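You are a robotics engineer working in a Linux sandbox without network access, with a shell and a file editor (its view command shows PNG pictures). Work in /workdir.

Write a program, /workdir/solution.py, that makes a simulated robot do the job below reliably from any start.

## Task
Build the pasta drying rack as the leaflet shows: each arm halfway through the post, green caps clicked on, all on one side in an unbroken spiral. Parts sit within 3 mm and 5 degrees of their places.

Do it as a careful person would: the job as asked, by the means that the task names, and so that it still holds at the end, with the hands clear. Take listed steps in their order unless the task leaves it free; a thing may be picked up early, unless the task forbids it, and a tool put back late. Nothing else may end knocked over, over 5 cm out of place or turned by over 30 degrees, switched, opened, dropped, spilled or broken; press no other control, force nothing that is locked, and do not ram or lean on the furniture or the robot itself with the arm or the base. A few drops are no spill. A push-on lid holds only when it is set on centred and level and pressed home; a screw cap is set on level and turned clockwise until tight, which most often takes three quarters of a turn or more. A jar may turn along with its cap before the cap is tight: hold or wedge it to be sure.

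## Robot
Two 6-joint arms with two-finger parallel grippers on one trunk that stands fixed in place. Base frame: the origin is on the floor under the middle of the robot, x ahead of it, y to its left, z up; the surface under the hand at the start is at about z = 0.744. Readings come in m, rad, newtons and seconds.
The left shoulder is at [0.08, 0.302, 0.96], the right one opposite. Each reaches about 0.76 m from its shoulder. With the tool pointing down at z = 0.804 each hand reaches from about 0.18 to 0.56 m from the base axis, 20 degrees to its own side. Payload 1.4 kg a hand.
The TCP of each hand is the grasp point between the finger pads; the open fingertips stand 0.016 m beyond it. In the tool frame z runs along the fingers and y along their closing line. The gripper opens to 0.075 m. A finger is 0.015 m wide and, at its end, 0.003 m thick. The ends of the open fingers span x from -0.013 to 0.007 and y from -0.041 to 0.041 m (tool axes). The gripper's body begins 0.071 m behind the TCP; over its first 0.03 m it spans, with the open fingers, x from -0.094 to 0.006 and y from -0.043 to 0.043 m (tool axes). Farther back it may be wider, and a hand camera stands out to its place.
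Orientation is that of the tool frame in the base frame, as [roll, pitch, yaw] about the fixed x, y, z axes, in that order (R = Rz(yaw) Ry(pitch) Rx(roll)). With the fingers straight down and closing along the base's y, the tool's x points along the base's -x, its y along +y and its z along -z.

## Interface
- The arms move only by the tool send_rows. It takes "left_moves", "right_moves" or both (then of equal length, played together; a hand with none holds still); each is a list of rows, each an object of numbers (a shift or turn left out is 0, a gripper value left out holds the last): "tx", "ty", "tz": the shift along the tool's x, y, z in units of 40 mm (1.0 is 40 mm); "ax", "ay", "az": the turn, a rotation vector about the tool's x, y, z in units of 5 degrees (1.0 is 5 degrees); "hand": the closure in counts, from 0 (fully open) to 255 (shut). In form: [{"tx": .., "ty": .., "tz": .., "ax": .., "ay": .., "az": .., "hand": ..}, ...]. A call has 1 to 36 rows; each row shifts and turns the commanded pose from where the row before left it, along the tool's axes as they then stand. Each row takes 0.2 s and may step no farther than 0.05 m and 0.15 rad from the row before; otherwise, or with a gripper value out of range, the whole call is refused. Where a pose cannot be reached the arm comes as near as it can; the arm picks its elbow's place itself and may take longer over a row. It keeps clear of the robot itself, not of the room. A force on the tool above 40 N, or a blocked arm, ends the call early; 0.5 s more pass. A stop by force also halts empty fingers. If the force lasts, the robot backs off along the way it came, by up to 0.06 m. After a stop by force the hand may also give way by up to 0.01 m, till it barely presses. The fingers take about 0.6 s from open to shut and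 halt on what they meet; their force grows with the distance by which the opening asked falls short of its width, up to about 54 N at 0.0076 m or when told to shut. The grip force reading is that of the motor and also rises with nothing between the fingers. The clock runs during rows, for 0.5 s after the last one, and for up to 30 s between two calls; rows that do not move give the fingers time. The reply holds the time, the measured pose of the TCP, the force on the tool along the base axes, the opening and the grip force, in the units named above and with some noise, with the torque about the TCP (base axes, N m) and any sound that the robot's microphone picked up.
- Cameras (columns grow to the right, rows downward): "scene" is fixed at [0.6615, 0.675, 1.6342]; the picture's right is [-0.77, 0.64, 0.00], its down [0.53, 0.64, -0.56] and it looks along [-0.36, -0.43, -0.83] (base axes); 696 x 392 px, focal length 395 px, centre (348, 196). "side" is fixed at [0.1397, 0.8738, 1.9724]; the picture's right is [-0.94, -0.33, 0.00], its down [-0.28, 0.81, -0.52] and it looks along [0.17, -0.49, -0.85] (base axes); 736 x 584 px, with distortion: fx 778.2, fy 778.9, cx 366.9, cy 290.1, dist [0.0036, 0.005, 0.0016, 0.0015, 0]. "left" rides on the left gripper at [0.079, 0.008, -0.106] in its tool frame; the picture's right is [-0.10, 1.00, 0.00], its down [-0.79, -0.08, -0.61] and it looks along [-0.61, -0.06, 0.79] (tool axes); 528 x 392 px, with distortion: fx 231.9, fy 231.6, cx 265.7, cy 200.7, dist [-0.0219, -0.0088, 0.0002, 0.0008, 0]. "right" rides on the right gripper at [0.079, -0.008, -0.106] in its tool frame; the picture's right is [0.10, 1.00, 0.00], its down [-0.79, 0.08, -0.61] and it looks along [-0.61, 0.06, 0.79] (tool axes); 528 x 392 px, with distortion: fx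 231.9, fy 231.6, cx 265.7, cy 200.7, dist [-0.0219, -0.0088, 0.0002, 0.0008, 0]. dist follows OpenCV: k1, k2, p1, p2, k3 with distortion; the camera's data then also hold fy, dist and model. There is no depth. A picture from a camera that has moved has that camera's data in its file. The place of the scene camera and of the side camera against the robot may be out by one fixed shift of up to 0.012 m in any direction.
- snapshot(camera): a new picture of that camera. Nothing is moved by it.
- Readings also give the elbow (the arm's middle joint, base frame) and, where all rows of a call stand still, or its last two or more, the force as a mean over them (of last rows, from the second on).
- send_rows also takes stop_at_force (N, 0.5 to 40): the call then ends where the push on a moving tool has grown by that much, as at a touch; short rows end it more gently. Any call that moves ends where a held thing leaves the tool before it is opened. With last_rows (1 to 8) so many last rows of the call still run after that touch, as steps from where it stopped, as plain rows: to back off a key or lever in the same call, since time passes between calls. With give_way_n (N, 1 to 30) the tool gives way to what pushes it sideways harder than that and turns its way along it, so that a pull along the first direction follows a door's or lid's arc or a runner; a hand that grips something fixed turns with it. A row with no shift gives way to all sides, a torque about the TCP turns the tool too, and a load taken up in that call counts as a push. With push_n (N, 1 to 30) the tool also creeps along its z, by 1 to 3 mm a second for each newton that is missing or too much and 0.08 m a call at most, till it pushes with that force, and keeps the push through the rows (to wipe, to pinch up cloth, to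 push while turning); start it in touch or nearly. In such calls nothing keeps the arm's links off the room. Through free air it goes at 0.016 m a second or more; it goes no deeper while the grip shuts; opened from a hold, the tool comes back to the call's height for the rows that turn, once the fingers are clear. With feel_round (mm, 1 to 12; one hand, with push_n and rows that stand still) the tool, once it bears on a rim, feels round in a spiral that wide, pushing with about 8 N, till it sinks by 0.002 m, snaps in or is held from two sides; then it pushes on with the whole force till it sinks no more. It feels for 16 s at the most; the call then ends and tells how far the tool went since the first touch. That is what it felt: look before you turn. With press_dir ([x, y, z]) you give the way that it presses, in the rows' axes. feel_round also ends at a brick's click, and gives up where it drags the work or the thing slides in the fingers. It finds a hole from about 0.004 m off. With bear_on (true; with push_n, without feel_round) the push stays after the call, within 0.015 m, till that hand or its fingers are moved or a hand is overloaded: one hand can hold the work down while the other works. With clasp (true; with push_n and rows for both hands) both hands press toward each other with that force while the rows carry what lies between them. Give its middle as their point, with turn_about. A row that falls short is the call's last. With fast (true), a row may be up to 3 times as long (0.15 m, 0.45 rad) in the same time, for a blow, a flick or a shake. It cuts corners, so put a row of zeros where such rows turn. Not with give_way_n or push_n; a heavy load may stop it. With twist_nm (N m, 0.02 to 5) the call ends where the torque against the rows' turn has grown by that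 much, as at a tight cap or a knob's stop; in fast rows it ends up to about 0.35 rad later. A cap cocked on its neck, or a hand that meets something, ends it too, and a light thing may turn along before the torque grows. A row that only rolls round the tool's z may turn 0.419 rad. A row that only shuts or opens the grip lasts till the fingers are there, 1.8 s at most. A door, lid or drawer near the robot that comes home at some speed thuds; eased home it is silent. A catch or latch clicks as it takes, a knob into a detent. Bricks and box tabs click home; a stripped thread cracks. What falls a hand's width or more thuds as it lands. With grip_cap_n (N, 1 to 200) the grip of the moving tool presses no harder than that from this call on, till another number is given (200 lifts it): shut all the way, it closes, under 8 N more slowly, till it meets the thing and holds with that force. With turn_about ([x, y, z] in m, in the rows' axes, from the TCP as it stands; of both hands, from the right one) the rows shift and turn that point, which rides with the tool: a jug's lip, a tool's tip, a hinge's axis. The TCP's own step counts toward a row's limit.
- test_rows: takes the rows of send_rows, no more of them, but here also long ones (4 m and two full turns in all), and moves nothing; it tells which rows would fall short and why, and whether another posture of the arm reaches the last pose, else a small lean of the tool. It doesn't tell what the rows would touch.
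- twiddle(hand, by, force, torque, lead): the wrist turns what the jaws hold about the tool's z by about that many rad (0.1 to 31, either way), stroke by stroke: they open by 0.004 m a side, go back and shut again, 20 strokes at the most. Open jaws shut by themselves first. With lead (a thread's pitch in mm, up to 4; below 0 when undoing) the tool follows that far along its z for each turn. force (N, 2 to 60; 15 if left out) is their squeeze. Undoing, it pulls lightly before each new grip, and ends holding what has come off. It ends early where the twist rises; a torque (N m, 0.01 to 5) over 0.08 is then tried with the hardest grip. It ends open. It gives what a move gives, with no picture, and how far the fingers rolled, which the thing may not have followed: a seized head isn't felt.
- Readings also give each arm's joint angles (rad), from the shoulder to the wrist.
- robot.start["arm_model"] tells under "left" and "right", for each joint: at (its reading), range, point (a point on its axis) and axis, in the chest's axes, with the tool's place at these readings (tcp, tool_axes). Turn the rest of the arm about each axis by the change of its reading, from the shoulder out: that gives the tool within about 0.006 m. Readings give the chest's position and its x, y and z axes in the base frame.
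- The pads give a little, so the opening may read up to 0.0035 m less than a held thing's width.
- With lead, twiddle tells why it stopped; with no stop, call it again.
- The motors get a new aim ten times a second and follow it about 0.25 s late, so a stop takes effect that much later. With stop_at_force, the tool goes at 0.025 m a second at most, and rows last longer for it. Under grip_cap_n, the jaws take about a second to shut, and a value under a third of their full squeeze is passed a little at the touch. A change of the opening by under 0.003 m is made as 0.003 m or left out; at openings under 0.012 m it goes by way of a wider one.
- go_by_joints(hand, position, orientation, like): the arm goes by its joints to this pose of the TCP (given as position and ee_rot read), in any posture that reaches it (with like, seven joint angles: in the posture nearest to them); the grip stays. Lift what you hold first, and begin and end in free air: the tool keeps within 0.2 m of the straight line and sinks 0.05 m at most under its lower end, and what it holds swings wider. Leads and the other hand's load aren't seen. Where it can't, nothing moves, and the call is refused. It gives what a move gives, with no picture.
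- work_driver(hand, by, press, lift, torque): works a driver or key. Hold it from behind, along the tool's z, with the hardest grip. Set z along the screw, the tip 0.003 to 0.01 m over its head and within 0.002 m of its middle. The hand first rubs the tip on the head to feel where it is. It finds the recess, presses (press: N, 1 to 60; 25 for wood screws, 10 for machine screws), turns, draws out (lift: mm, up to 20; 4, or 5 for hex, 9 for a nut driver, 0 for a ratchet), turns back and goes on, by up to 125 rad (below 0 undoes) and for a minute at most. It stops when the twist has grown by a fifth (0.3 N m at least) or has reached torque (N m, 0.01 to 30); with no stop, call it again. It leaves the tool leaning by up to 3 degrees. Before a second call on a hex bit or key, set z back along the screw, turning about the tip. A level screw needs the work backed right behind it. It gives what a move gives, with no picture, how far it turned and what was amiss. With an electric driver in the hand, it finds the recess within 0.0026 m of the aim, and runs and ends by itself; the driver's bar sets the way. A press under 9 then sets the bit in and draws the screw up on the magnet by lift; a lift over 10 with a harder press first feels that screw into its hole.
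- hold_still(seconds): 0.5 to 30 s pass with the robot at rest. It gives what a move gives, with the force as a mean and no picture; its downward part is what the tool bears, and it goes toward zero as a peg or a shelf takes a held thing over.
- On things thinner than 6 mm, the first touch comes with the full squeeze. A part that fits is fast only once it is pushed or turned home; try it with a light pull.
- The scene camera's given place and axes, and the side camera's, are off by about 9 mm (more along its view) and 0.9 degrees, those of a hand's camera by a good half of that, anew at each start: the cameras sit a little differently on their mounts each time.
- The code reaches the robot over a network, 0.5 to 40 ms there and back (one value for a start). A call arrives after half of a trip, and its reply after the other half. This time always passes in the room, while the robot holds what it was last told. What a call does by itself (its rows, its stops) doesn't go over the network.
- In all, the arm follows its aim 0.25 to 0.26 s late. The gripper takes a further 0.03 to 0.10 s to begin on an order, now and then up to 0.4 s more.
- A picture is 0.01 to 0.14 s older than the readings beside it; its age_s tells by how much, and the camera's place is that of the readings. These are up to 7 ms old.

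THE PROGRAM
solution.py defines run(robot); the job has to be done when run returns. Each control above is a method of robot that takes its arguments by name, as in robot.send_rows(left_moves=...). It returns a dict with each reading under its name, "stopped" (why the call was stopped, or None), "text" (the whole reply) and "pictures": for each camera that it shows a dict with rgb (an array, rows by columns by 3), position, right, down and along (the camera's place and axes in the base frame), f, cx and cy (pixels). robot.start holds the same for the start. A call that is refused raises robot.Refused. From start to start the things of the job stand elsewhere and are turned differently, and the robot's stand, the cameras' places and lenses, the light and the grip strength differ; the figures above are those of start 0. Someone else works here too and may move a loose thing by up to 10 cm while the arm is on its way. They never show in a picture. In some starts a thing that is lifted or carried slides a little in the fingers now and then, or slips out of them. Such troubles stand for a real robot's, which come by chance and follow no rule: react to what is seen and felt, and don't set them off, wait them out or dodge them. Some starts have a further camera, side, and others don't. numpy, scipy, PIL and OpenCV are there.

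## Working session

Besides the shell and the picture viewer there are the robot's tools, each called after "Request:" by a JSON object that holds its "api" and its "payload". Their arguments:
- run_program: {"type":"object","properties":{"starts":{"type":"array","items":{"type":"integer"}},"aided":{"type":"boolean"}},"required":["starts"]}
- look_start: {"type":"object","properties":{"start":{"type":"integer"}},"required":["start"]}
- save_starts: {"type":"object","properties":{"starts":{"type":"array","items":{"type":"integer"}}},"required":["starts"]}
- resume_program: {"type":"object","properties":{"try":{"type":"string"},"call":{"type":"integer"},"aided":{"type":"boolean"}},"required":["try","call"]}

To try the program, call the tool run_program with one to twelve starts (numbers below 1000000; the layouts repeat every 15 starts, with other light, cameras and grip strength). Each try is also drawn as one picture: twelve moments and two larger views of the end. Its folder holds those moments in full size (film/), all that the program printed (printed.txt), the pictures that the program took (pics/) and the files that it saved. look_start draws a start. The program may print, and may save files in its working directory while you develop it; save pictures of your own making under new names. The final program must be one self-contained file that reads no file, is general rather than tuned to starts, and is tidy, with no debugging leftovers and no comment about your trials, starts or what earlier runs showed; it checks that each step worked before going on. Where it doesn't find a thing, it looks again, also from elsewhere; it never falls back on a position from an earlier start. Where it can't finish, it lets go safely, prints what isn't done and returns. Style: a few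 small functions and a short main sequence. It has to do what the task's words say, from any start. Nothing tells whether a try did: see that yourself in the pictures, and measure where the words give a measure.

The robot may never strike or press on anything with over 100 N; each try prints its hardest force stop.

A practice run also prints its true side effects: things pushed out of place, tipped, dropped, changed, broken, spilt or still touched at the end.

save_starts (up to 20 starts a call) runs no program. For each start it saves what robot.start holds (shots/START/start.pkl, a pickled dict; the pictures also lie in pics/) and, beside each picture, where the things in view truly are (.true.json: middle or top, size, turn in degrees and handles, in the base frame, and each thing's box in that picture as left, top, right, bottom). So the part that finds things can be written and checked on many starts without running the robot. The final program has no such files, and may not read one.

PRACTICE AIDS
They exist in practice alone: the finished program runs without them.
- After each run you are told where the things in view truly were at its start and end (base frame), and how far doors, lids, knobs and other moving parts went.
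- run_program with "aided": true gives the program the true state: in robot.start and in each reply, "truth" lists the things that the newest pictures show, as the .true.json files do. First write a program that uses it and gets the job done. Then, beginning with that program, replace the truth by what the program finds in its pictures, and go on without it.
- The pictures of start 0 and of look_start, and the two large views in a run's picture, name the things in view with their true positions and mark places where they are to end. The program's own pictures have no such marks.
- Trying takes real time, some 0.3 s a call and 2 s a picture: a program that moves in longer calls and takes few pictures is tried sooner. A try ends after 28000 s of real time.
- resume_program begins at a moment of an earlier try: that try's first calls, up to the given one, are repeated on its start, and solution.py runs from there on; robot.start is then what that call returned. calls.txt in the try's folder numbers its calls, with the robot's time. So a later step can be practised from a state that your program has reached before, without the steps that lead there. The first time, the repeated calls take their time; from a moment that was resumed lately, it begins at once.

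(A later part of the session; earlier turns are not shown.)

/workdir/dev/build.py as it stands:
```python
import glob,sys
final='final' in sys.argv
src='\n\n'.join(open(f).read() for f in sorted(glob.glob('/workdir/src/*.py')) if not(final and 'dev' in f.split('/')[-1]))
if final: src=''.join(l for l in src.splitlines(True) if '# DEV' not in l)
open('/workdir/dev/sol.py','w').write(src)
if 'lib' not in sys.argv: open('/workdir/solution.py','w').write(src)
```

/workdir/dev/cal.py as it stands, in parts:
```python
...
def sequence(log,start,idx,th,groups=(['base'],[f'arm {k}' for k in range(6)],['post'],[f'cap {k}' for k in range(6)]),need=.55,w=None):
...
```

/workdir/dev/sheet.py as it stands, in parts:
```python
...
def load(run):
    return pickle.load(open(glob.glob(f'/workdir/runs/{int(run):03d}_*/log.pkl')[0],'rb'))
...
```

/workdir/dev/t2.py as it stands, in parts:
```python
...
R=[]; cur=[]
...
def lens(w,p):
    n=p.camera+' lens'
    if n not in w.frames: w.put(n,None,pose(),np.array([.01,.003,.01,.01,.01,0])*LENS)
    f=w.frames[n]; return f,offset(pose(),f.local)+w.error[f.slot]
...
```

Request:
{"api": "run_program", "payload": {"starts": [15,2,4,5,12,13], "aided": true}}

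```text
start 15: the program ran to its end; ended at 42 s after 42 calls; force stops 0; side effects: none; picture: runs/005_start15/film.png
truly, at the start (base frame, m): drying rack base middle [0.398, 0.026, 0.75], turned -17.0 degrees; drying rack post middle [0.401, 0.193, 0.765], turned -95.0 degrees; drying rack arm middle [0.364, -0.21, 0.752], turned -76.0 degrees; drying rack arm middle [0.374, -0.254, 0.752], turned -76.0 degrees; drying rack arm middle [0.385, -0.297, 0.752], turned -76.0 degrees; drying rack arm middle [0.396, -0.341, 0.752], turned -76.0 degrees; drying rack arm middle [0.406, -0.384, 0.752], turned -76.0 degrees; drying rack arm middle [0.417, -0.428, 0.752], turned -76.0 degrees; arm end cap middle [0.405, 0.265, 0.743], turned -100.0 degrees; arm end cap middle [0.309, 0.394, 0.743], turned -92.0 degrees; arm end cap middle [0.519, 0.379, 0.743], turned 78.0 degrees; arm end cap middle [0.423, 0.31, 0.743], turned -40.0 degrees; arm end cap middle [0.479, 0.263, 0.743], turned -110.0 degrees; arm end cap middle [0.555, 0.103, 0.743], turned 35.0 degrees; post rest middle [0.411, 0.192, 0.749], turned -95.0 degrees; dowel rest middle [0.394, -0.318, 0.742], turned -76.0 degrees
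truly, at the end (base frame, m): drying rack base middle [0.398, 0.026, 0.75], turned -17.0 degrees; drying rack post middle [0.401, 0.193, 0.765], turned -95.0 degrees; drying rack arm middle [0.364, -0.21, 0.752], turned -76.0 degrees; drying rack arm middle [0.374, -0.254, 0.752], turned -76.0 degrees; drying rack arm middle [0.385, -0.297, 0.752], turned -76.0 degrees; drying rack arm middle [0.396, -0.341, 0.752], turned -76.0 degrees; drying rack arm middle [0.406, -0.384, 0.752], turned -76.0 degrees; drying rack arm middle [0.417, -0.428, 0.752], turned -76.0 degrees; arm end cap middle [0.405, 0.265, 0.743], turned -100.0 degrees; arm end cap middle [0.309, 0.394, 0.743], turned -92.0 degrees; arm end cap middle [0.519, 0.379, 0.743], turned 78.0 degrees; arm end cap middle [0.423, 0.31, 0.743], turned -40.0 degrees; arm end cap middle [0.479, 0.263, 0.743], turned -110.0 degrees; arm end cap middle [0.555, 0.103, 0.743], turned 35.0 degrees; dowel rest middle [0.394, -0.318, 0.742], turned -76.0 degrees; post rest middle [0.411, 0.192, 0.749], turned -95.0 degrees

start 2: the program ran to its end; ended at 38 s after 42 calls; force stops 0; side effects: none; picture: runs/005_start2/film.png
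truly, at the start (base frame, m): drying rack base middle [0.566, 0.045, 0.762], turned 1.0 degrees; drying rack post middle [0.525, 0.253, 0.777], turned -86.0 degrees; drying rack arm middle [0.602, -0.121, 0.764], turned -81.0 degrees; drying rack arm middle [0.609, -0.166, 0.764], turned -81.0 degrees; drying rack arm middle [0.616, -0.209, 0.764], turned -81.0 degrees; drying rack arm middle [0.624, -0.254, 0.764], turned -81.0 degrees; drying rack arm middle [0.631, -0.298, 0.764], turned -81.0 degrees; drying rack arm middle [0.638, -0.342, 0.764], turned -81.0 degrees; arm end cap middle [0.458, 0.428, 0.755], turned -79.0 degrees; arm end cap middle [0.626, 0.328, 0.755], turned -48.0 degrees; arm end cap middle [0.426, 0.088, 0.755], turned -4.0 degrees; arm end cap middle [0.562, 0.329, 0.755], turned -153.0 degrees; arm end cap middle [0.597, 0.189, 0.755], turned 119.0 degrees; arm end cap middle [0.447, 0.181, 0.755], turned 39.0 degrees; post rest middle [0.535, 0.253, 0.76], turned -86.0 degrees; white burr ring middle [0.5, -0.636, 0.753], turned -86.0 degrees
truly, at the end (base frame, m): drying rack base middle [0.566, 0.045, 0.762], turned 1.0 degrees; drying rack post middle [0.525, 0.253, 0.777], turned -86.0 degrees; drying rack arm middle [0.602, -0.121, 0.764], turned -81.0 degrees; drying rack arm middle [0.609, -0.166, 0.764], turned -81.0 degrees; drying rack arm middle [0.616, -0.209, 0.764], turned -81.0 degrees; drying rack arm middle [0.624, -0.254, 0.764], turned -81.0 degrees; drying rack arm middle [0.631, -0.298, 0.764], turned -81.0 degrees; drying rack arm middle [0.638, -0.342, 0.764], turned -81.0 degrees; arm end cap middle [0.458, 0.428, 0.755], turned -79.0 degrees; arm end cap middle [0.626, 0.328, 0.755], turned -48.0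 degrees; arm end cap middle [0.426, 0.088, 0.755], turned -4.0 degrees; arm end cap middle [0.562, 0.329, 0.755], turned -153.0 degrees; arm end cap middle [0.597, 0.189, 0.755], turned 119.0 degrees; arm end cap middle [0.447, 0.181, 0.755], turned 39.0 degrees; post rest middle [0.535, 0.253, 0.76], turned -86.0 degrees

start 4: the program ran to its end; ended at 39 s after 42 calls; force stops 0; side effects: none; picture: runs/005_start4/film.png
truly, at the start (base frame, m): drying rack base middle [0.555, 0.08, 0.766], turned 93.0 degrees; drying rack post middle [0.501, 0.245, 0.781], turned -89.0 degrees; drying rack arm middle [0.481, -0.084, 0.768], turned -86.0 degrees; drying rack arm middle [0.484, -0.128, 0.768], turned -86.0 degrees; drying rack arm middle [0.488, -0.172, 0.768], turned -86.0 degrees; drying rack arm middle [0.491, -0.218, 0.768], turned -86.0 degrees; drying rack arm middle [0.494, -0.262, 0.768], turned -86.0 degrees; drying rack arm middle [0.498, -0.307, 0.768], turned -86.0 degrees; arm end cap middle [0.706, 0.315, 0.759], turned -142.0 degrees; arm end cap middle [0.767, 0.36, 0.759], turned -159.0 degrees; arm end cap middle [0.389, 0.1, 0.759], turned -164.0 degrees; arm end cap middle [0.341, 0.069, 0.759], turned -68.0 degrees; arm end cap middle [0.559, 0.363, 0.759], turned -96.0 degrees; arm end cap middle [0.387, 0.38, 0.759], turned 2.0 degrees; brass grinder nut middle [0.46, -0.538, 0.757], turned -92.0 degrees; white burr ring middle [0.377, -0.629, 0.757], turned -92.0 degrees
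truly, at the end (base frame, m): drying rack base middle [0.555, 0.08, 0.766], turned 93.0 degrees; drying rack post middle [0.501, 0.245, 0.781], turned -89.0 degrees; drying rack arm middle [0.481, -0.084, 0.768], turned -86.0 degrees; drying rack arm middle [0.484, -0.128, 0.768], turned -86.0 degrees; drying rack arm middle [0.488, -0.172, 0.768], turned -86.0 degrees; drying rack arm middle [0.491, -0.218, 0.768], turned -86.0 degrees; drying rack arm middle [0.494, -0.262, 0.768], turned -86.0 degrees; drying rack arm middle [0.498, -0.307, 0.768], turned -86.0 degrees; arm end cap middle [0.706, 0.315, 0.759], turned -142.0 degrees; arm end cap middle [0.767, 0.36, 0.759], turned -159.0 degrees; arm end cap middle [0.389, 0.1, 0.759], turned -164.0 degrees; arm end cap middle [0.341, 0.069, 0.759], turned -68.0 degrees; arm end cap middle [0.559, 0.363, 0.759], turned -96.0 degrees; arm end cap middle [0.387, 0.38, 0.759], turned 2.0 degrees; dowel rest middle [0.493, -0.195, 0.758], turned -86.0 degrees; post rest middle [0.511, 0.245, 0.765], turned -89.0 degrees

start 5: the program ran to its end; ended at 39 s after 42 calls; force stops 0; side effects: none; picture: runs/005_start5/film.png
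truly, at the start (base frame, m): drying rack base middle [0.565, 0.002, 0.766], turned 15.0 degrees; drying rack post middle [0.45, 0.227, 0.781], turned -93.0 degrees; drying rack arm middle [0.553, -0.238, 0.768], turned -96.0 degrees; drying rack arm middle [0.548, -0.283, 0.768], turned -96.0 degrees; drying rack arm middle [0.544, -0.327, 0.768], turned -96.0 degrees; drying rack arm middle [0.539, -0.373, 0.768], turned -96.0 degrees; drying rack arm middle [0.535, -0.417, 0.768], turned -96.0 degrees; drying rack arm middle [0.531, -0.462, 0.768], turned -96.0 degrees; arm end cap middle [0.582, 0.349, 0.759], turned 80.0 degrees; arm end cap middle [0.727, 0.285, 0.759], turned -147.0 degrees; arm end cap middle [0.687, 0.384, 0.759], turned -166.0 degrees; arm end cap middle [0.768, 0.21, 0.759], turned 112.0 degrees; arm end cap middle [0.516, 0.432, 0.759], turned -112.0 degrees; arm end cap middle [0.455, 0.343, 0.759], turned 169.0 degrees; brass grinder nut middle [0.505, -0.591, 0.756], turned -90.0 degrees; white burr ring middle [0.426, -0.686, 0.757], turned -90.0 degrees
truly, at the end (base frame, m): drying rack base middle [0.565, 0.002, 0.766], turned 15.0 degrees; drying rack post middle [0.45, 0.227, 0.781], turned -93.0 degrees; drying rack arm middle [0.553, -0.238, 0.768], turned -96.0 degrees; drying rack arm middle [0.548, -0.283, 0.768], turned -96.0 degrees; drying rack arm middle [0.544, -0.327, 0.768], turned -96.0 degrees; drying rack arm middle [0.539, -0.373, 0.768], turned -96.0 degrees; drying rack arm middle [0.535, -0.417, 0.768], turned -96.0 degrees; drying rack arm middle [0.531, -0.462, 0.768], turned -96.0 degrees; arm end cap middle [0.582, 0.349, 0.759], turned 80.0 degrees; arm end cap middle [0.727, 0.285, 0.759],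 turned -147.0 degrees; arm end cap middle [0.687, 0.384, 0.759], turned -166.0 degrees; arm end cap middle [0.768, 0.21, 0.759], turned 112.0 degrees; arm end cap middle [0.516, 0.432, 0.759], turned -112.0 degrees; arm end cap middle [0.455, 0.343, 0.759], turned 169.0 degrees; post rest middle [0.46, 0.226, 0.764], turned -93.0 degrees; dowel rest middle [0.546, -0.35, 0.758], turned -96.0 degrees

start 12: the program ran to its end; ended at 43 s after 42 calls; force stops 0; side effects: none; picture: runs/005_start12/film.png
truly, at the start (base frame, m): drying rack base middle [0.622, -0.093, 0.76], turned -112.0 degrees; drying rack post middle [0.567, 0.128, 0.775], turned -108.0 degrees; drying rack arm middle [0.581, -0.279, 0.762], turned -102.0 degrees; drying rack arm middle [0.572, -0.323, 0.762], turned -102.0 degrees; drying rack arm middle [0.563, -0.367, 0.762], turned -102.0 degrees; drying rack arm middle [0.554, -0.411, 0.762], turned -102.0 degrees; drying rack arm middle [0.545, -0.455, 0.762], turned -102.0 degrees; drying rack arm middle [0.535, -0.499, 0.762], turned -102.0 degrees; arm end cap middle [0.49, 0.267, 0.753], turned 59.0 degrees; arm end cap middle [0.715, 0.241, 0.753], turned -74.0 degrees; arm end cap middle [0.547, 0.253, 0.753], turned 156.0 degrees; arm end cap middle [0.411, -0.08, 0.753], turned 95.0 degrees; arm end cap middle [0.407, 0.238, 0.753], turned -174.0 degrees; arm end cap middle [0.446, -0.015, 0.753], turned 31.0 degrees; dowel rest middle [0.562, -0.39, 0.752], turned -102.0 degrees
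truly, at the end (base frame, m): drying rack base middle [0.622, -0.093, 0.76], turned -112.0 degrees; drying rack post middle [0.567, 0.128, 0.775], turned -108.0 degrees; drying rack arm middle [0.581, -0.279, 0.762], turned -102.0 degrees; drying rack arm middle [0.572, -0.323, 0.762], turned -102.0 degrees; drying rack arm middle [0.563, -0.367, 0.762], turned -102.0 degrees; drying rack arm middle [0.554, -0.411, 0.762], turned -102.0 degrees; drying rack arm middle [0.545, -0.455, 0.762], turned -102.0 degrees; drying rack arm middle [0.535, -0.499, 0.762], turned -102.0 degrees; arm end cap middle [0.49, 0.267, 0.753], turned 59.0 degrees; arm end cap middle [0.715, 0.241, 0.753], turned -74.0 degrees; arm end cap middle [0.547, 0.253, 0.753], turned 156.0 degrees; arm end cap middle [0.411, -0.08, 0.753], turned 95.0 degrees; arm end cap middle [0.407, 0.238, 0.753], turned -174.0 degrees; arm end cap middle [0.446, -0.015, 0.753], turned 31.0 degrees; dowel rest middle [0.562, -0.39, 0.752], turned -102.0 degrees; post rest middle [0.576, 0.125, 0.758], turned -108.0 degrees

start 13: the program ran to its end; ended at 38 s after 42 calls; force stops 0; side effects: none; picture: runs/005_start13/film.png
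truly, at the start (base frame, m): drying rack base middle [0.463, 0.225, 0.767], turned 54.0 degrees; drying rack post middle [0.452, 0.413, 0.782], turned -84.0 degrees; drying rack arm middle [0.48, 0.017, 0.769], turned -74.0 degrees; drying rack arm middle [0.492, -0.027, 0.769], turned -74.0 degrees; drying rack arm middle [0.504, -0.069, 0.769], turned -74.0 degrees; drying rack arm middle [0.517, -0.113, 0.769], turned -74.0 degrees; drying rack arm middle [0.529, -0.156, 0.769], turned -74.0 degrees; drying rack arm middle [0.542, -0.199, 0.769], turned -74.0 degrees; arm end cap middle [0.373, 0.513, 0.76], turned -99.0 degrees; arm end cap middle [0.574, 0.522, 0.76], turned -84.0 degrees; arm end cap middle [0.625, 0.472, 0.76], turned 14.0 degrees; arm end cap middle [0.424, 0.51, 0.76], turned -23.0 degrees; arm end cap middle [0.637, 0.278, 0.76], turned -92.0 degrees; arm end cap middle [0.282, 0.627, 0.76], turned -139.0 degrees; white burr ring middle [0.439, -0.455, 0.758], turned -86.0 degrees; grinder foot middle [0.424, -0.541, 0.76], turned -86.0 degrees
truly, at the end (base frame, m): drying rack base middle [0.463, 0.225, 0.767], turned 54.0 degrees; drying rack post middle [0.452, 0.413, 0.782], turned -84.0 degrees; drying rack arm middle [0.48, 0.017, 0.769], turned -74.0 degrees; drying rack arm middle [0.492, -0.027, 0.769], turned -74.0 degrees; drying rack arm middle [0.504, -0.069, 0.769], turned -74.0 degrees; drying rack arm middle [0.517, -0.113, 0.769], turned -74.0 degrees; drying rack arm middle [0.529, -0.156, 0.769], turned -74.0 degrees; drying rack arm middle [0.542, -0.199, 0.769], turned -74.0 degrees; arm end cap middle [0.373, 0.513, 0.76], turned -99.0 degrees; arm end cap middle [0.574, 0.522, 0.76], turned -84.0 degrees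; arm end cap middle [0.625, 0.472, 0.76], turned 14.0 degrees; arm end cap middle [0.424, 0.51, 0.76], turned -23.0 degrees; arm end cap middle [0.637, 0.278, 0.76], turned -92.0 degrees; arm end cap middle [0.282, 0.627, 0.76], turned -139.0 degrees; dowel rest middle [0.515, -0.09, 0.759], turned -74.0 degrees; post rest middle [0.461, 0.414, 0.765], turned -84.0 degrees
```

```bash
cd /workdir; ls -la --time-style=full-iso runs/005_start*/{start.pkl,log.pkl} | awk '{print $7,$9}' | cut -c1-8,19-
cd dev; cat > t4.py <<'EOF'
from t2 import *
import t2
def data(s):
    log=pickle.load(open(f'/workdir/runs/005_start{s}/log.pkl','rb')); start=pickle.load(open(f'/workdir/runs/005_start{s}/start.pkl','rb'))
    th={(t['name'],tuple(t['centre'])):t for e in log for t in e['truth']}
    return log,start,list(th.values())
if __name__=='__main__':
  for s in eval(sys.argv[1]):
    log,start,th=data(s)
    for g,t2.LENS in((1,1),(1.5,0),(1.5,1),(2.2,1)):
        sol.GAMMA=g; R.clear(); w,l,pics=sequence(log,start,[4,5,0,2,*range(6,20)],th,need=.4)
        print(s,g,t2.LENS,[[np.sqrt(np.mean(np.minimum(np.hstack([[0]]+[r[2] for r in R if r[1]==n and r[4][:4]==c])**2,1))).round(2).item() for n in('base','arm','post','cap')] for c in('left','righ','scen')],[lens(w,pics[i])[1][:5]*100 for i in(0,2)] if g==1.5 and t2.LENS else '')
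EOF
python3 t4.py "(15,2,4)" > ../tmp/o1 & python3 t4.py "(5,12,13)" > ../tmp/o2; wait; cat ../tmp/o1 ../tmp/o2
```

```text
22:11:36 runs/005_start12/log.pkl
22:10:50 runs/005_start12/start.pkl
22:11:31 runs/005_start13/log.pkl
22:10:50 runs/005_start13/start.pkl
22:11:55 runs/005_start15/log.pkl
22:11:11 runs/005_start15/start.pkl
22:11:33 runs/005_start2/log.pkl
22:10:50 runs/005_start2/start.pkl
22:11:32 runs/005_start4/log.pkl
22:10:50 runs/005_start4/start.pkl
22:11:53 runs/005_start5/log.pkl
22:11:11 runs/005_start5/start.pkl
15 1 1 [[0.4, 0.6, 0.69, 0.82], [0.54, 0.8, 0.8, 0.84], [0.27, 0.47, 0.45, 0.47]] 
15 1.5 0 [[0.41, 0.69, 0.62, 0.85], [0.62, 0.85, 0.79, 0.85], [0.26, 0.52, 0.42, 0.41]] 
15 1.5 1 [[0.36, 0.68, 0.62, 0.8], [0.54, 0.83, 0.77, 0.83], [0.26, 0.52, 0.43, 0.4]] [array([ 0.03, -0.61,  0.22, -1.  , -0.07]), array([ 0.24, -0.91,  0.03, -0.91,  0.07])]
15 2.2 1 [[0.4, 0.78, 0.55, 0.81], [0.56, 0.87, 0.75, 0.84], [0.31, 0.59, 0.42, 0.34]] 
2 1 1 [[0.34, 0.62, 0.51, 0.59], [0.3, 0.39, 0.51, 0.58], [0.25, 0.53, 0.49, 0.5]] 
2 1.5 0 [[0.43, 0.68, 0.49, 0.52], [0.39, 0.44, 0.5, 0.54], [0.28, 0.57, 0.5, 0.42]] 
2 1.5 1 [[0.39, 0.68, 0.47, 0.53], [0.36, 0.45, 0.49, 0.54], [0.24, 0.55, 0.47, 0.42]] [array([ 0.81, -0.26, -0.32,  0.21,  0.03]), array([ 0.07, -0.87,  0.65, -0.81,  0.09])]
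2 2.2 1 [[0.47, 0.75, 0.45, 0.48], [0.45, 0.53, 0.48, 0.53], [0.26, 0.58, 0.52, 0.34]] 
4 1 1 [[0.74, 0.64, 0.66, 0.97], [0.32, 0.48, 0.69, 0.72], [0.39, 0.91, 0.39, 0.39]] 
4 1.5 0 [[0.73, 0.69, 0.69, 0.98], [0.39, 0.54, 0.67, 0.64], [0.41, 0.92, 0.4, 0.41]] 
4 1.5 1 [[0.74, 0.7, 0.64, 0.97], [0.36, 0.53, 0.65, 0.66], [0.4, 0.92, 0.4, 0.36]] [array([-2.17,  0.41, -0.88,  0.16,  0.39]), array([ 0.25, -0.48,  0.49, -0.59,  0.09])]
4 2.2 1 [[0.74, 0.78, 0.64, 0.97], [0.45, 0.61, 0.62, 0.64], [0.4, 0.93, 0.41, 0.34]] 
5 1 1 [[0.45, 0.6, 0.72, 0.78], [0.38, 0.38, 0.67, 0.92], [0.16, 0.86, 0.47, 0.49]] 
5 1.5 0 [[0.43, 0.69, 0.73, 0.78], [0.82, 0.61, 0.93, 1.0], [0.15, 0.87, 0.52, 0.42]] 
5 1.5 1 [[0.47, 0.7, 0.69, 0.74], [0.66, 0.6, 0.74, 0.95], [0.13, 0.87, 0.51, 0.42]] [array([ 0.34, -0.71, -0.55,  0.53, -0.09]), array([ 0.53, -0.63, -0.08,  0.08,  0.67])]
5 2.2 1 [[0.5, 0.81, 0.71, 0.74], [0.46, 0.53, 0.6, 0.91], [0.12, 0.88, 0.57, 0.34]] 
12 1 1 [[0.91, 0.86, 0.95, 0.99], [0.34, 0.34, 0.65, 0.61], [0.25, 0.37, 0.67, 0.61]] 
12 1.5 0 [[0.92, 0.85, 0.93, 0.98], [0.37, 0.38, 0.63, 0.55], [0.28, 0.45, 0.66, 0.56]] 
12 1.5 1 [[0.87, 0.82, 0.92, 0.99], [0.35, 0.41, 0.61, 0.53], [0.29, 0.44, 0.67, 0.55]] [array([ 1.88, -0.04,  0.24,  1.06, -3.23]), array([ 0.15, -0.46,  0.68, -0.12,  0.16])]
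12 2.2 1 [[0.81, 0.93, 0.91, 0.99], [0.44, 0.5, 0.58, 0.45], [0.44, 0.53, 0.65, 0.51]] 
13 1 1 [[0.27, 0.58, 0.51, 0.53], [0.3, 0.49, 0.63, 0.76], [0.33, 0.32, 0.67, 0.84]] 
13 1.5 0 [[0.3, 0.67, 0.47, 0.44], [0.39, 0.53, 0.63, 0.69], [0.34, 0.39, 0.71, 0.84]] 
13 1.5 1 [[0.27, 0.66, 0.48, 0.45], [0.33, 0.52, 0.61, 0.7], [0.32, 0.38, 0.72, 0.81]] [array([ 0.44, -0.06,  0.23,  0.16, -0.01]), array([-0.24, -0.98,  0.53, -1.3 ,  0.13])]
13 2.2 1 [[0.33, 0.75, 0.44, 0.37], [0.43, 0.6, 0.61, 0.66], [0.66, 0.54, 0.77, 0.86]] 
```

```bash
cd /workdir && ls && wc -l src/*.py dev/*.py && cat src/a_geometry.py src/b_shapes.py
```

```text
dev
pics
runs
shots
solution.py
src
start0
tmp
   84 src/a_geometry.py
  110 src/b_shapes.py
  268 src/c_vision.py
   46 src/d_armmodel.py
    6 dev/build.py
   35 dev/cal.py
    5 dev/chk.py
   39 dev/fitkin.py
   25 dev/geo.py
   89 dev/kin.py
   24 dev/ov.py
   19 dev/sheet.py
  514 dev/sol.py
   25 dev/t1.py
   44 dev/t2.py
   19 dev/t3.py
   12 dev/t4.py
 1364 total
"""Builds the pasta drying rack: post into the base, six arms through the post, a cap on each."""
import itertools

import cv2
import numpy as np
from scipy.spatial import ConvexHull
from scipy.spatial.transform import Rotation

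LEFT, RIGHT = HANDS = ("left", "right")
X, Y, Z = np.eye(3)
DEG, MM = np.pi / 180, 0.001
inv, norm = np.linalg.inv, np.linalg.norm


# ---------------------------------------------------------------- poses

def unit(v):
    return v / np.maximum(norm(v, axis=-1, keepdims=True), 1e-12)


def pose(at=(0, 0, 0), turn=(0, 0, 0)):
    """4 x 4 pose from a position and a rotation vector."""
    T = np.eye(4)
    T[:3, :3], T[:3, 3] = cv2.Rodrigues(np.asarray(turn, float))[0], at
    return T


def apply(T, points):
    return np.asarray(points) @ T[:3, :3].T + T[:3, 3]


def offset(A, B):
    """Shift and rotation vector that lead from pose A to pose B, in A's axes."""
    M = inv(A) @ B
    return np.r_[M[:3, 3], Rotation.from_matrix(M[:3, :3]).as_rotvec()]


def heading(v):
    return np.arctan2(v[1], v[0])


def wrap(angle, period=2 * np.pi):
    return (angle + period / 2) % period - period / 2


def tool_pose(at, yaw, pitch, roll=0.0):
    """Tool pose whose fingers point along the heading yaw, pitch below the horizontal."""
    return pose(at, yaw * Z) @ pose(turn=(pitch + np.pi / 2) * Y) @ pose(turn=roll * Z)


# ---------------------------------------------------------------- arm kinematics

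FOOT = {LEFT: np.array([0.06, 0.3, 0.96]), RIGHT: np.array([0.06, -0.3, 0.96])}
JOINT_AT = np.array([[0, 0, 0], [20, 0, 0], [0, 0, 264], [245, 0, 60], [74, 0, 0], [0, 0, 0]]) * MM
JOINT_AXIS = np.array([Z, Y, Y, Y, Z, X])
JOINT_MIN = np.array([-2.58, -1.535, -1.33, -1.535, -1.535, -2.059])
JOINT_MAX = np.array([2.58, 2.059, 1.483, 1.535, 1.535, 2.059])
TCP = pose([0.1663, 0, -0.044], np.pi / 2 * Y)


def link_poses(hand, q):
    """Poses of the six links and of the tool."""
    poses = [pose(FOOT[hand])]
    for at, axis, angle in zip(JOINT_AT, JOINT_AXIS, q):
        poses.append(poses[-1] @ pose(at, axis * angle))
    return poses[1:] + [poses[-1] @ TCP]


def joints(hand, T):
    """Joint angles for a tool pose; beyond the arm's reach the elbow comes out straight."""
    wrist = T @ inv(TCP)
    at, along = wrist[:3, 3] - FOOT[hand], wrist[:3, 0]
    yaw = heading(at)
    along = apply(pose(turn=-yaw * Z), along)
    pitch, side = np.arctan2(-along[2], along[0]), np.arcsin(np.clip(along[1], -1, 1))
    upper, fore, hinge = norm(JOINT_AT[2:5], axis=1)
    out = norm(at[:2]) - JOINT_AT[1, 0] - hinge * np.cos(pitch)
    up = at[2] + hinge * np.sin(pitch)
    bend = np.arccos(np.clip((out**2 + up**2 - upper**2 - fore**2) / (2 * upper * fore), -1, 1))
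    shoulder = np.arctan2(out, up) - np.arctan2(fore * np.sin(bend), upper + fore * np.cos(bend))
    elbow = bend - np.arctan2(JOINT_AT[3, 0], JOINT_AT[3, 2])
    rest = inv(pose(turn=yaw * Z) @ pose(turn=pitch * Y) @ pose(turn=side * Z)) @ wrist
    roll = np.arctan2(rest[2, 1], rest[1, 1])
    return np.array([yaw, shoulder, elbow, pitch - shoulder - elbow, side, roll])
# ---------------------------------------------------------------- shapes

class Solid:
    """A convex piece, given by its corners in mm: its planes, and points along its edges."""

    def __init__(self, corners, spacing=1.5):
        hull = ConvexHull(np.asarray(corners, float) * MM)
        self.corners = hull.points[hull.vertices]
        self.planes = np.unique(hull.equations.round(7), axis=0)
        self.low, self.high = self.corners.min(0), self.corners.max(0)
        edges = []
        for face, corner in itertools.product(range(len(hull.simplices)), range(3)):
            other = hull.neighbors[face, corner]
            normals = hull.equations[[face, other], :3]
            if other > face and normals[0] @ normals[1] < 0.9999:
                a, b = hull.points[np.delete(hull.simplices[face], corner)]
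                count = int(norm(b - a) / (spacing * MM)) + 1
                edges += [[a + (b - a) * (i + 0.5) / count, *normals] for i in range(count)]
        self.edges = np.array(edges)

    def outline(self, eye):
        """The edge points (with the normals of their two faces) that bound the piece, seen from eye."""
        facing = np.einsum("ni,nki->nk", eye - self.edges[:, 0], self.edges[:, 1:]) > 0
        return self.edges[facing[:, 0] != facing[:, 1]]

    def hides(self, eye, points):
        """Whether the piece lies between the eye and each point."""
        height = self.planes[:, :3] @ eye + self.planes[:, 3]
        rate = (points - eye) @ self.planes[:, :3].T + 1e-12
        crossing = -height / rate
        enters = np.where(rate < 0, crossing, 0).max(1, initial=0)
        return enters < np.where(rate > 0, crossing, 1).min(1, initial=1)

    def distance(self, points, limit):
        """Distance of the nearest of the points, or limit if they are all farther off."""
        near = points[((points > self.low - limit) & (points < self.high + limit)).all(1)]
        return (near @ self.planes[:, :3].T + self.planes[:, 3]).max(1).min(initial=limit)


def box(xs, ys, zs, spacing=1.5):
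    return Solid(list(itertools.product(xs, ys, zs)), spacing)


def rod(radius, start, end, bevels=(0, 0), sides=36, spacing=1.5, axes=(X, Y, Z), centre=(0, 0, 0)):
    """A cylinder along the third of the axes, with bevelled ends."""
    rings = {(radius - bevels[0], start), (radius, start + bevels[0]),
             (radius, end - bevels[1]), (radius - bevels[1], end)}
    corners = [[r * np.cos(a), r * np.sin(a), z]
               for r, z in rings for a in np.arange(sides) * 2 * np.pi / sides]
    return Solid(np.array(corners) @ np.array(axes) + centre, spacing)


# Sizes in mm. The base's frame lies on its top, the post's at its shoulder, an arm's in the middle
# of the finished arm (z toward the bare tip) and a cap's in its middle (z toward the closed end).
BASE_HALF, BASE_THICK, SOCKET_HALF = 100, 36, 12.5
POST_RADIUS, POST_TOP, TENON_HALF, TENON_LENGTH = 19, 264, 12, 30
HOLE_RADIUS, HOLE_HEIGHTS, HOLE_TURNS = 6.5, 118 + 24 * np.arange(6), np.arange(15, 180, 30) * DEG
ARM_RADIUS, ARM_TIP, ARM_END = 6, 132, 140
CAP_RADIUS, CAP_HALF = 10, 11


def socket_rim():
    return np.array([[(SOCKET_HALF * side + s * np.cross(Z, side)) * MM, Z, -side]
                     for side in (X, Y, -X, -Y) for s in np.linspace(-11, 11, 15)])


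def hole_rims():
    rims = []
    for height, turn in zip(HOLE_HEIGHTS, HOLE_TURNS):
        for end, a in itertools.product((0, np.pi), np.arange(24) * np.pi / 12):
            y, z = HOLE_RADIUS * np.cos(a), HOLE_RADIUS * np.sin(a)
            surface = np.array([np.sqrt(POST_RADIUS**2 - y**2), y, 0])
            rim = [(surface + (height + z) * Z) * MM, unit(surface), -unit(np.array([0, y, z]))]
            rims.append(apply(pose(turn=(turn + end) * Z), rim))
    return np.array(rims)


class Shape:
    """What a thing is made of: convex pieces, a material that shows in pictures, and rims of holes."""

    def __init__(self, solids, material=None, rims=np.zeros((0, 3, 3))):
        self.solids, self.material, self.rims = solids, material, rims
        points = np.vstack([s.corners for s in solids] + [s.edges[:, 0] for s in solids])
        self.points = points[np.unique(np.round(points / (7 * MM)), axis=0, return_index=True)[1]]
        self.centre = (points.min(0) + points.max(0)) / 2
        self.radius = norm(points - self.centre, axis=1).max()

    def outline(self, eye):
        facing = np.sum(unit(eye - self.rims[:, 0]) * self.rims[:, 1], axis=1) > 0.4
        return np.vstack([s.outline(eye) for s in self.solids] + [self.rims[facing]])


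def finger(side):
    """A finger whose pad lies in the plane y = 0, as sections (z, x from, x to, thickness)."""
    sections = [(16, -1, 5, 3), (-12, -17, 6.5, 8), (-45, -52, 6.5, 26), (-71, -94, 6.5, 31)]
    rings = [[[x, side * y, z] for x in (x0, x1) for y in (0, thick)] for z, x0, x1, thick in sections]
    return Shape([Solid(a + b, 4) for a, b in zip(rings, rings[1:])])


BASE = Shape([box((-BASE_HALF, BASE_HALF), (-BASE_HALF, BASE_HALF), (-BASE_THICK, 0))], "wood", socket_rim())
POST = Shape([rod(POST_RADIUS, 0, POST_TOP, (0, 2)),
              box((-TENON_HALF, TENON_HALF), (-TENON_HALF, TENON_HALF), (-TENON_LENGTH, 1))],
             "wood", hole_rims())
ARM = Shape([rod(ARM_RADIUS, -ARM_TIP, ARM_TIP, (0, 1)),
             rod(CAP_RADIUS, -ARM_END, 2 * CAP_HALF - ARM_END, (2, 1))], "wood")
CAP = Shape([rod(CAP_RADIUS, -CAP_HALF, CAP_HALF, (1, 2))], "green")
FINGERS = {side: finger(side) for side in (-1, 1)}
PALM = Shape([box((-94, 6), (-45, 45), (-92, -71), 8), rod(31, -200, -85, sides=10, spacing=8, centre=(-44, 0, 0)),
              box((-100, -70), (-18, 18), (-125, -85), 8), box((-20, 85), (-12, 12), (-124, -110), 8)])
CAMERA = Shape([box((-12, 12), (-12, 12), (-24, -2), 6)])
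```

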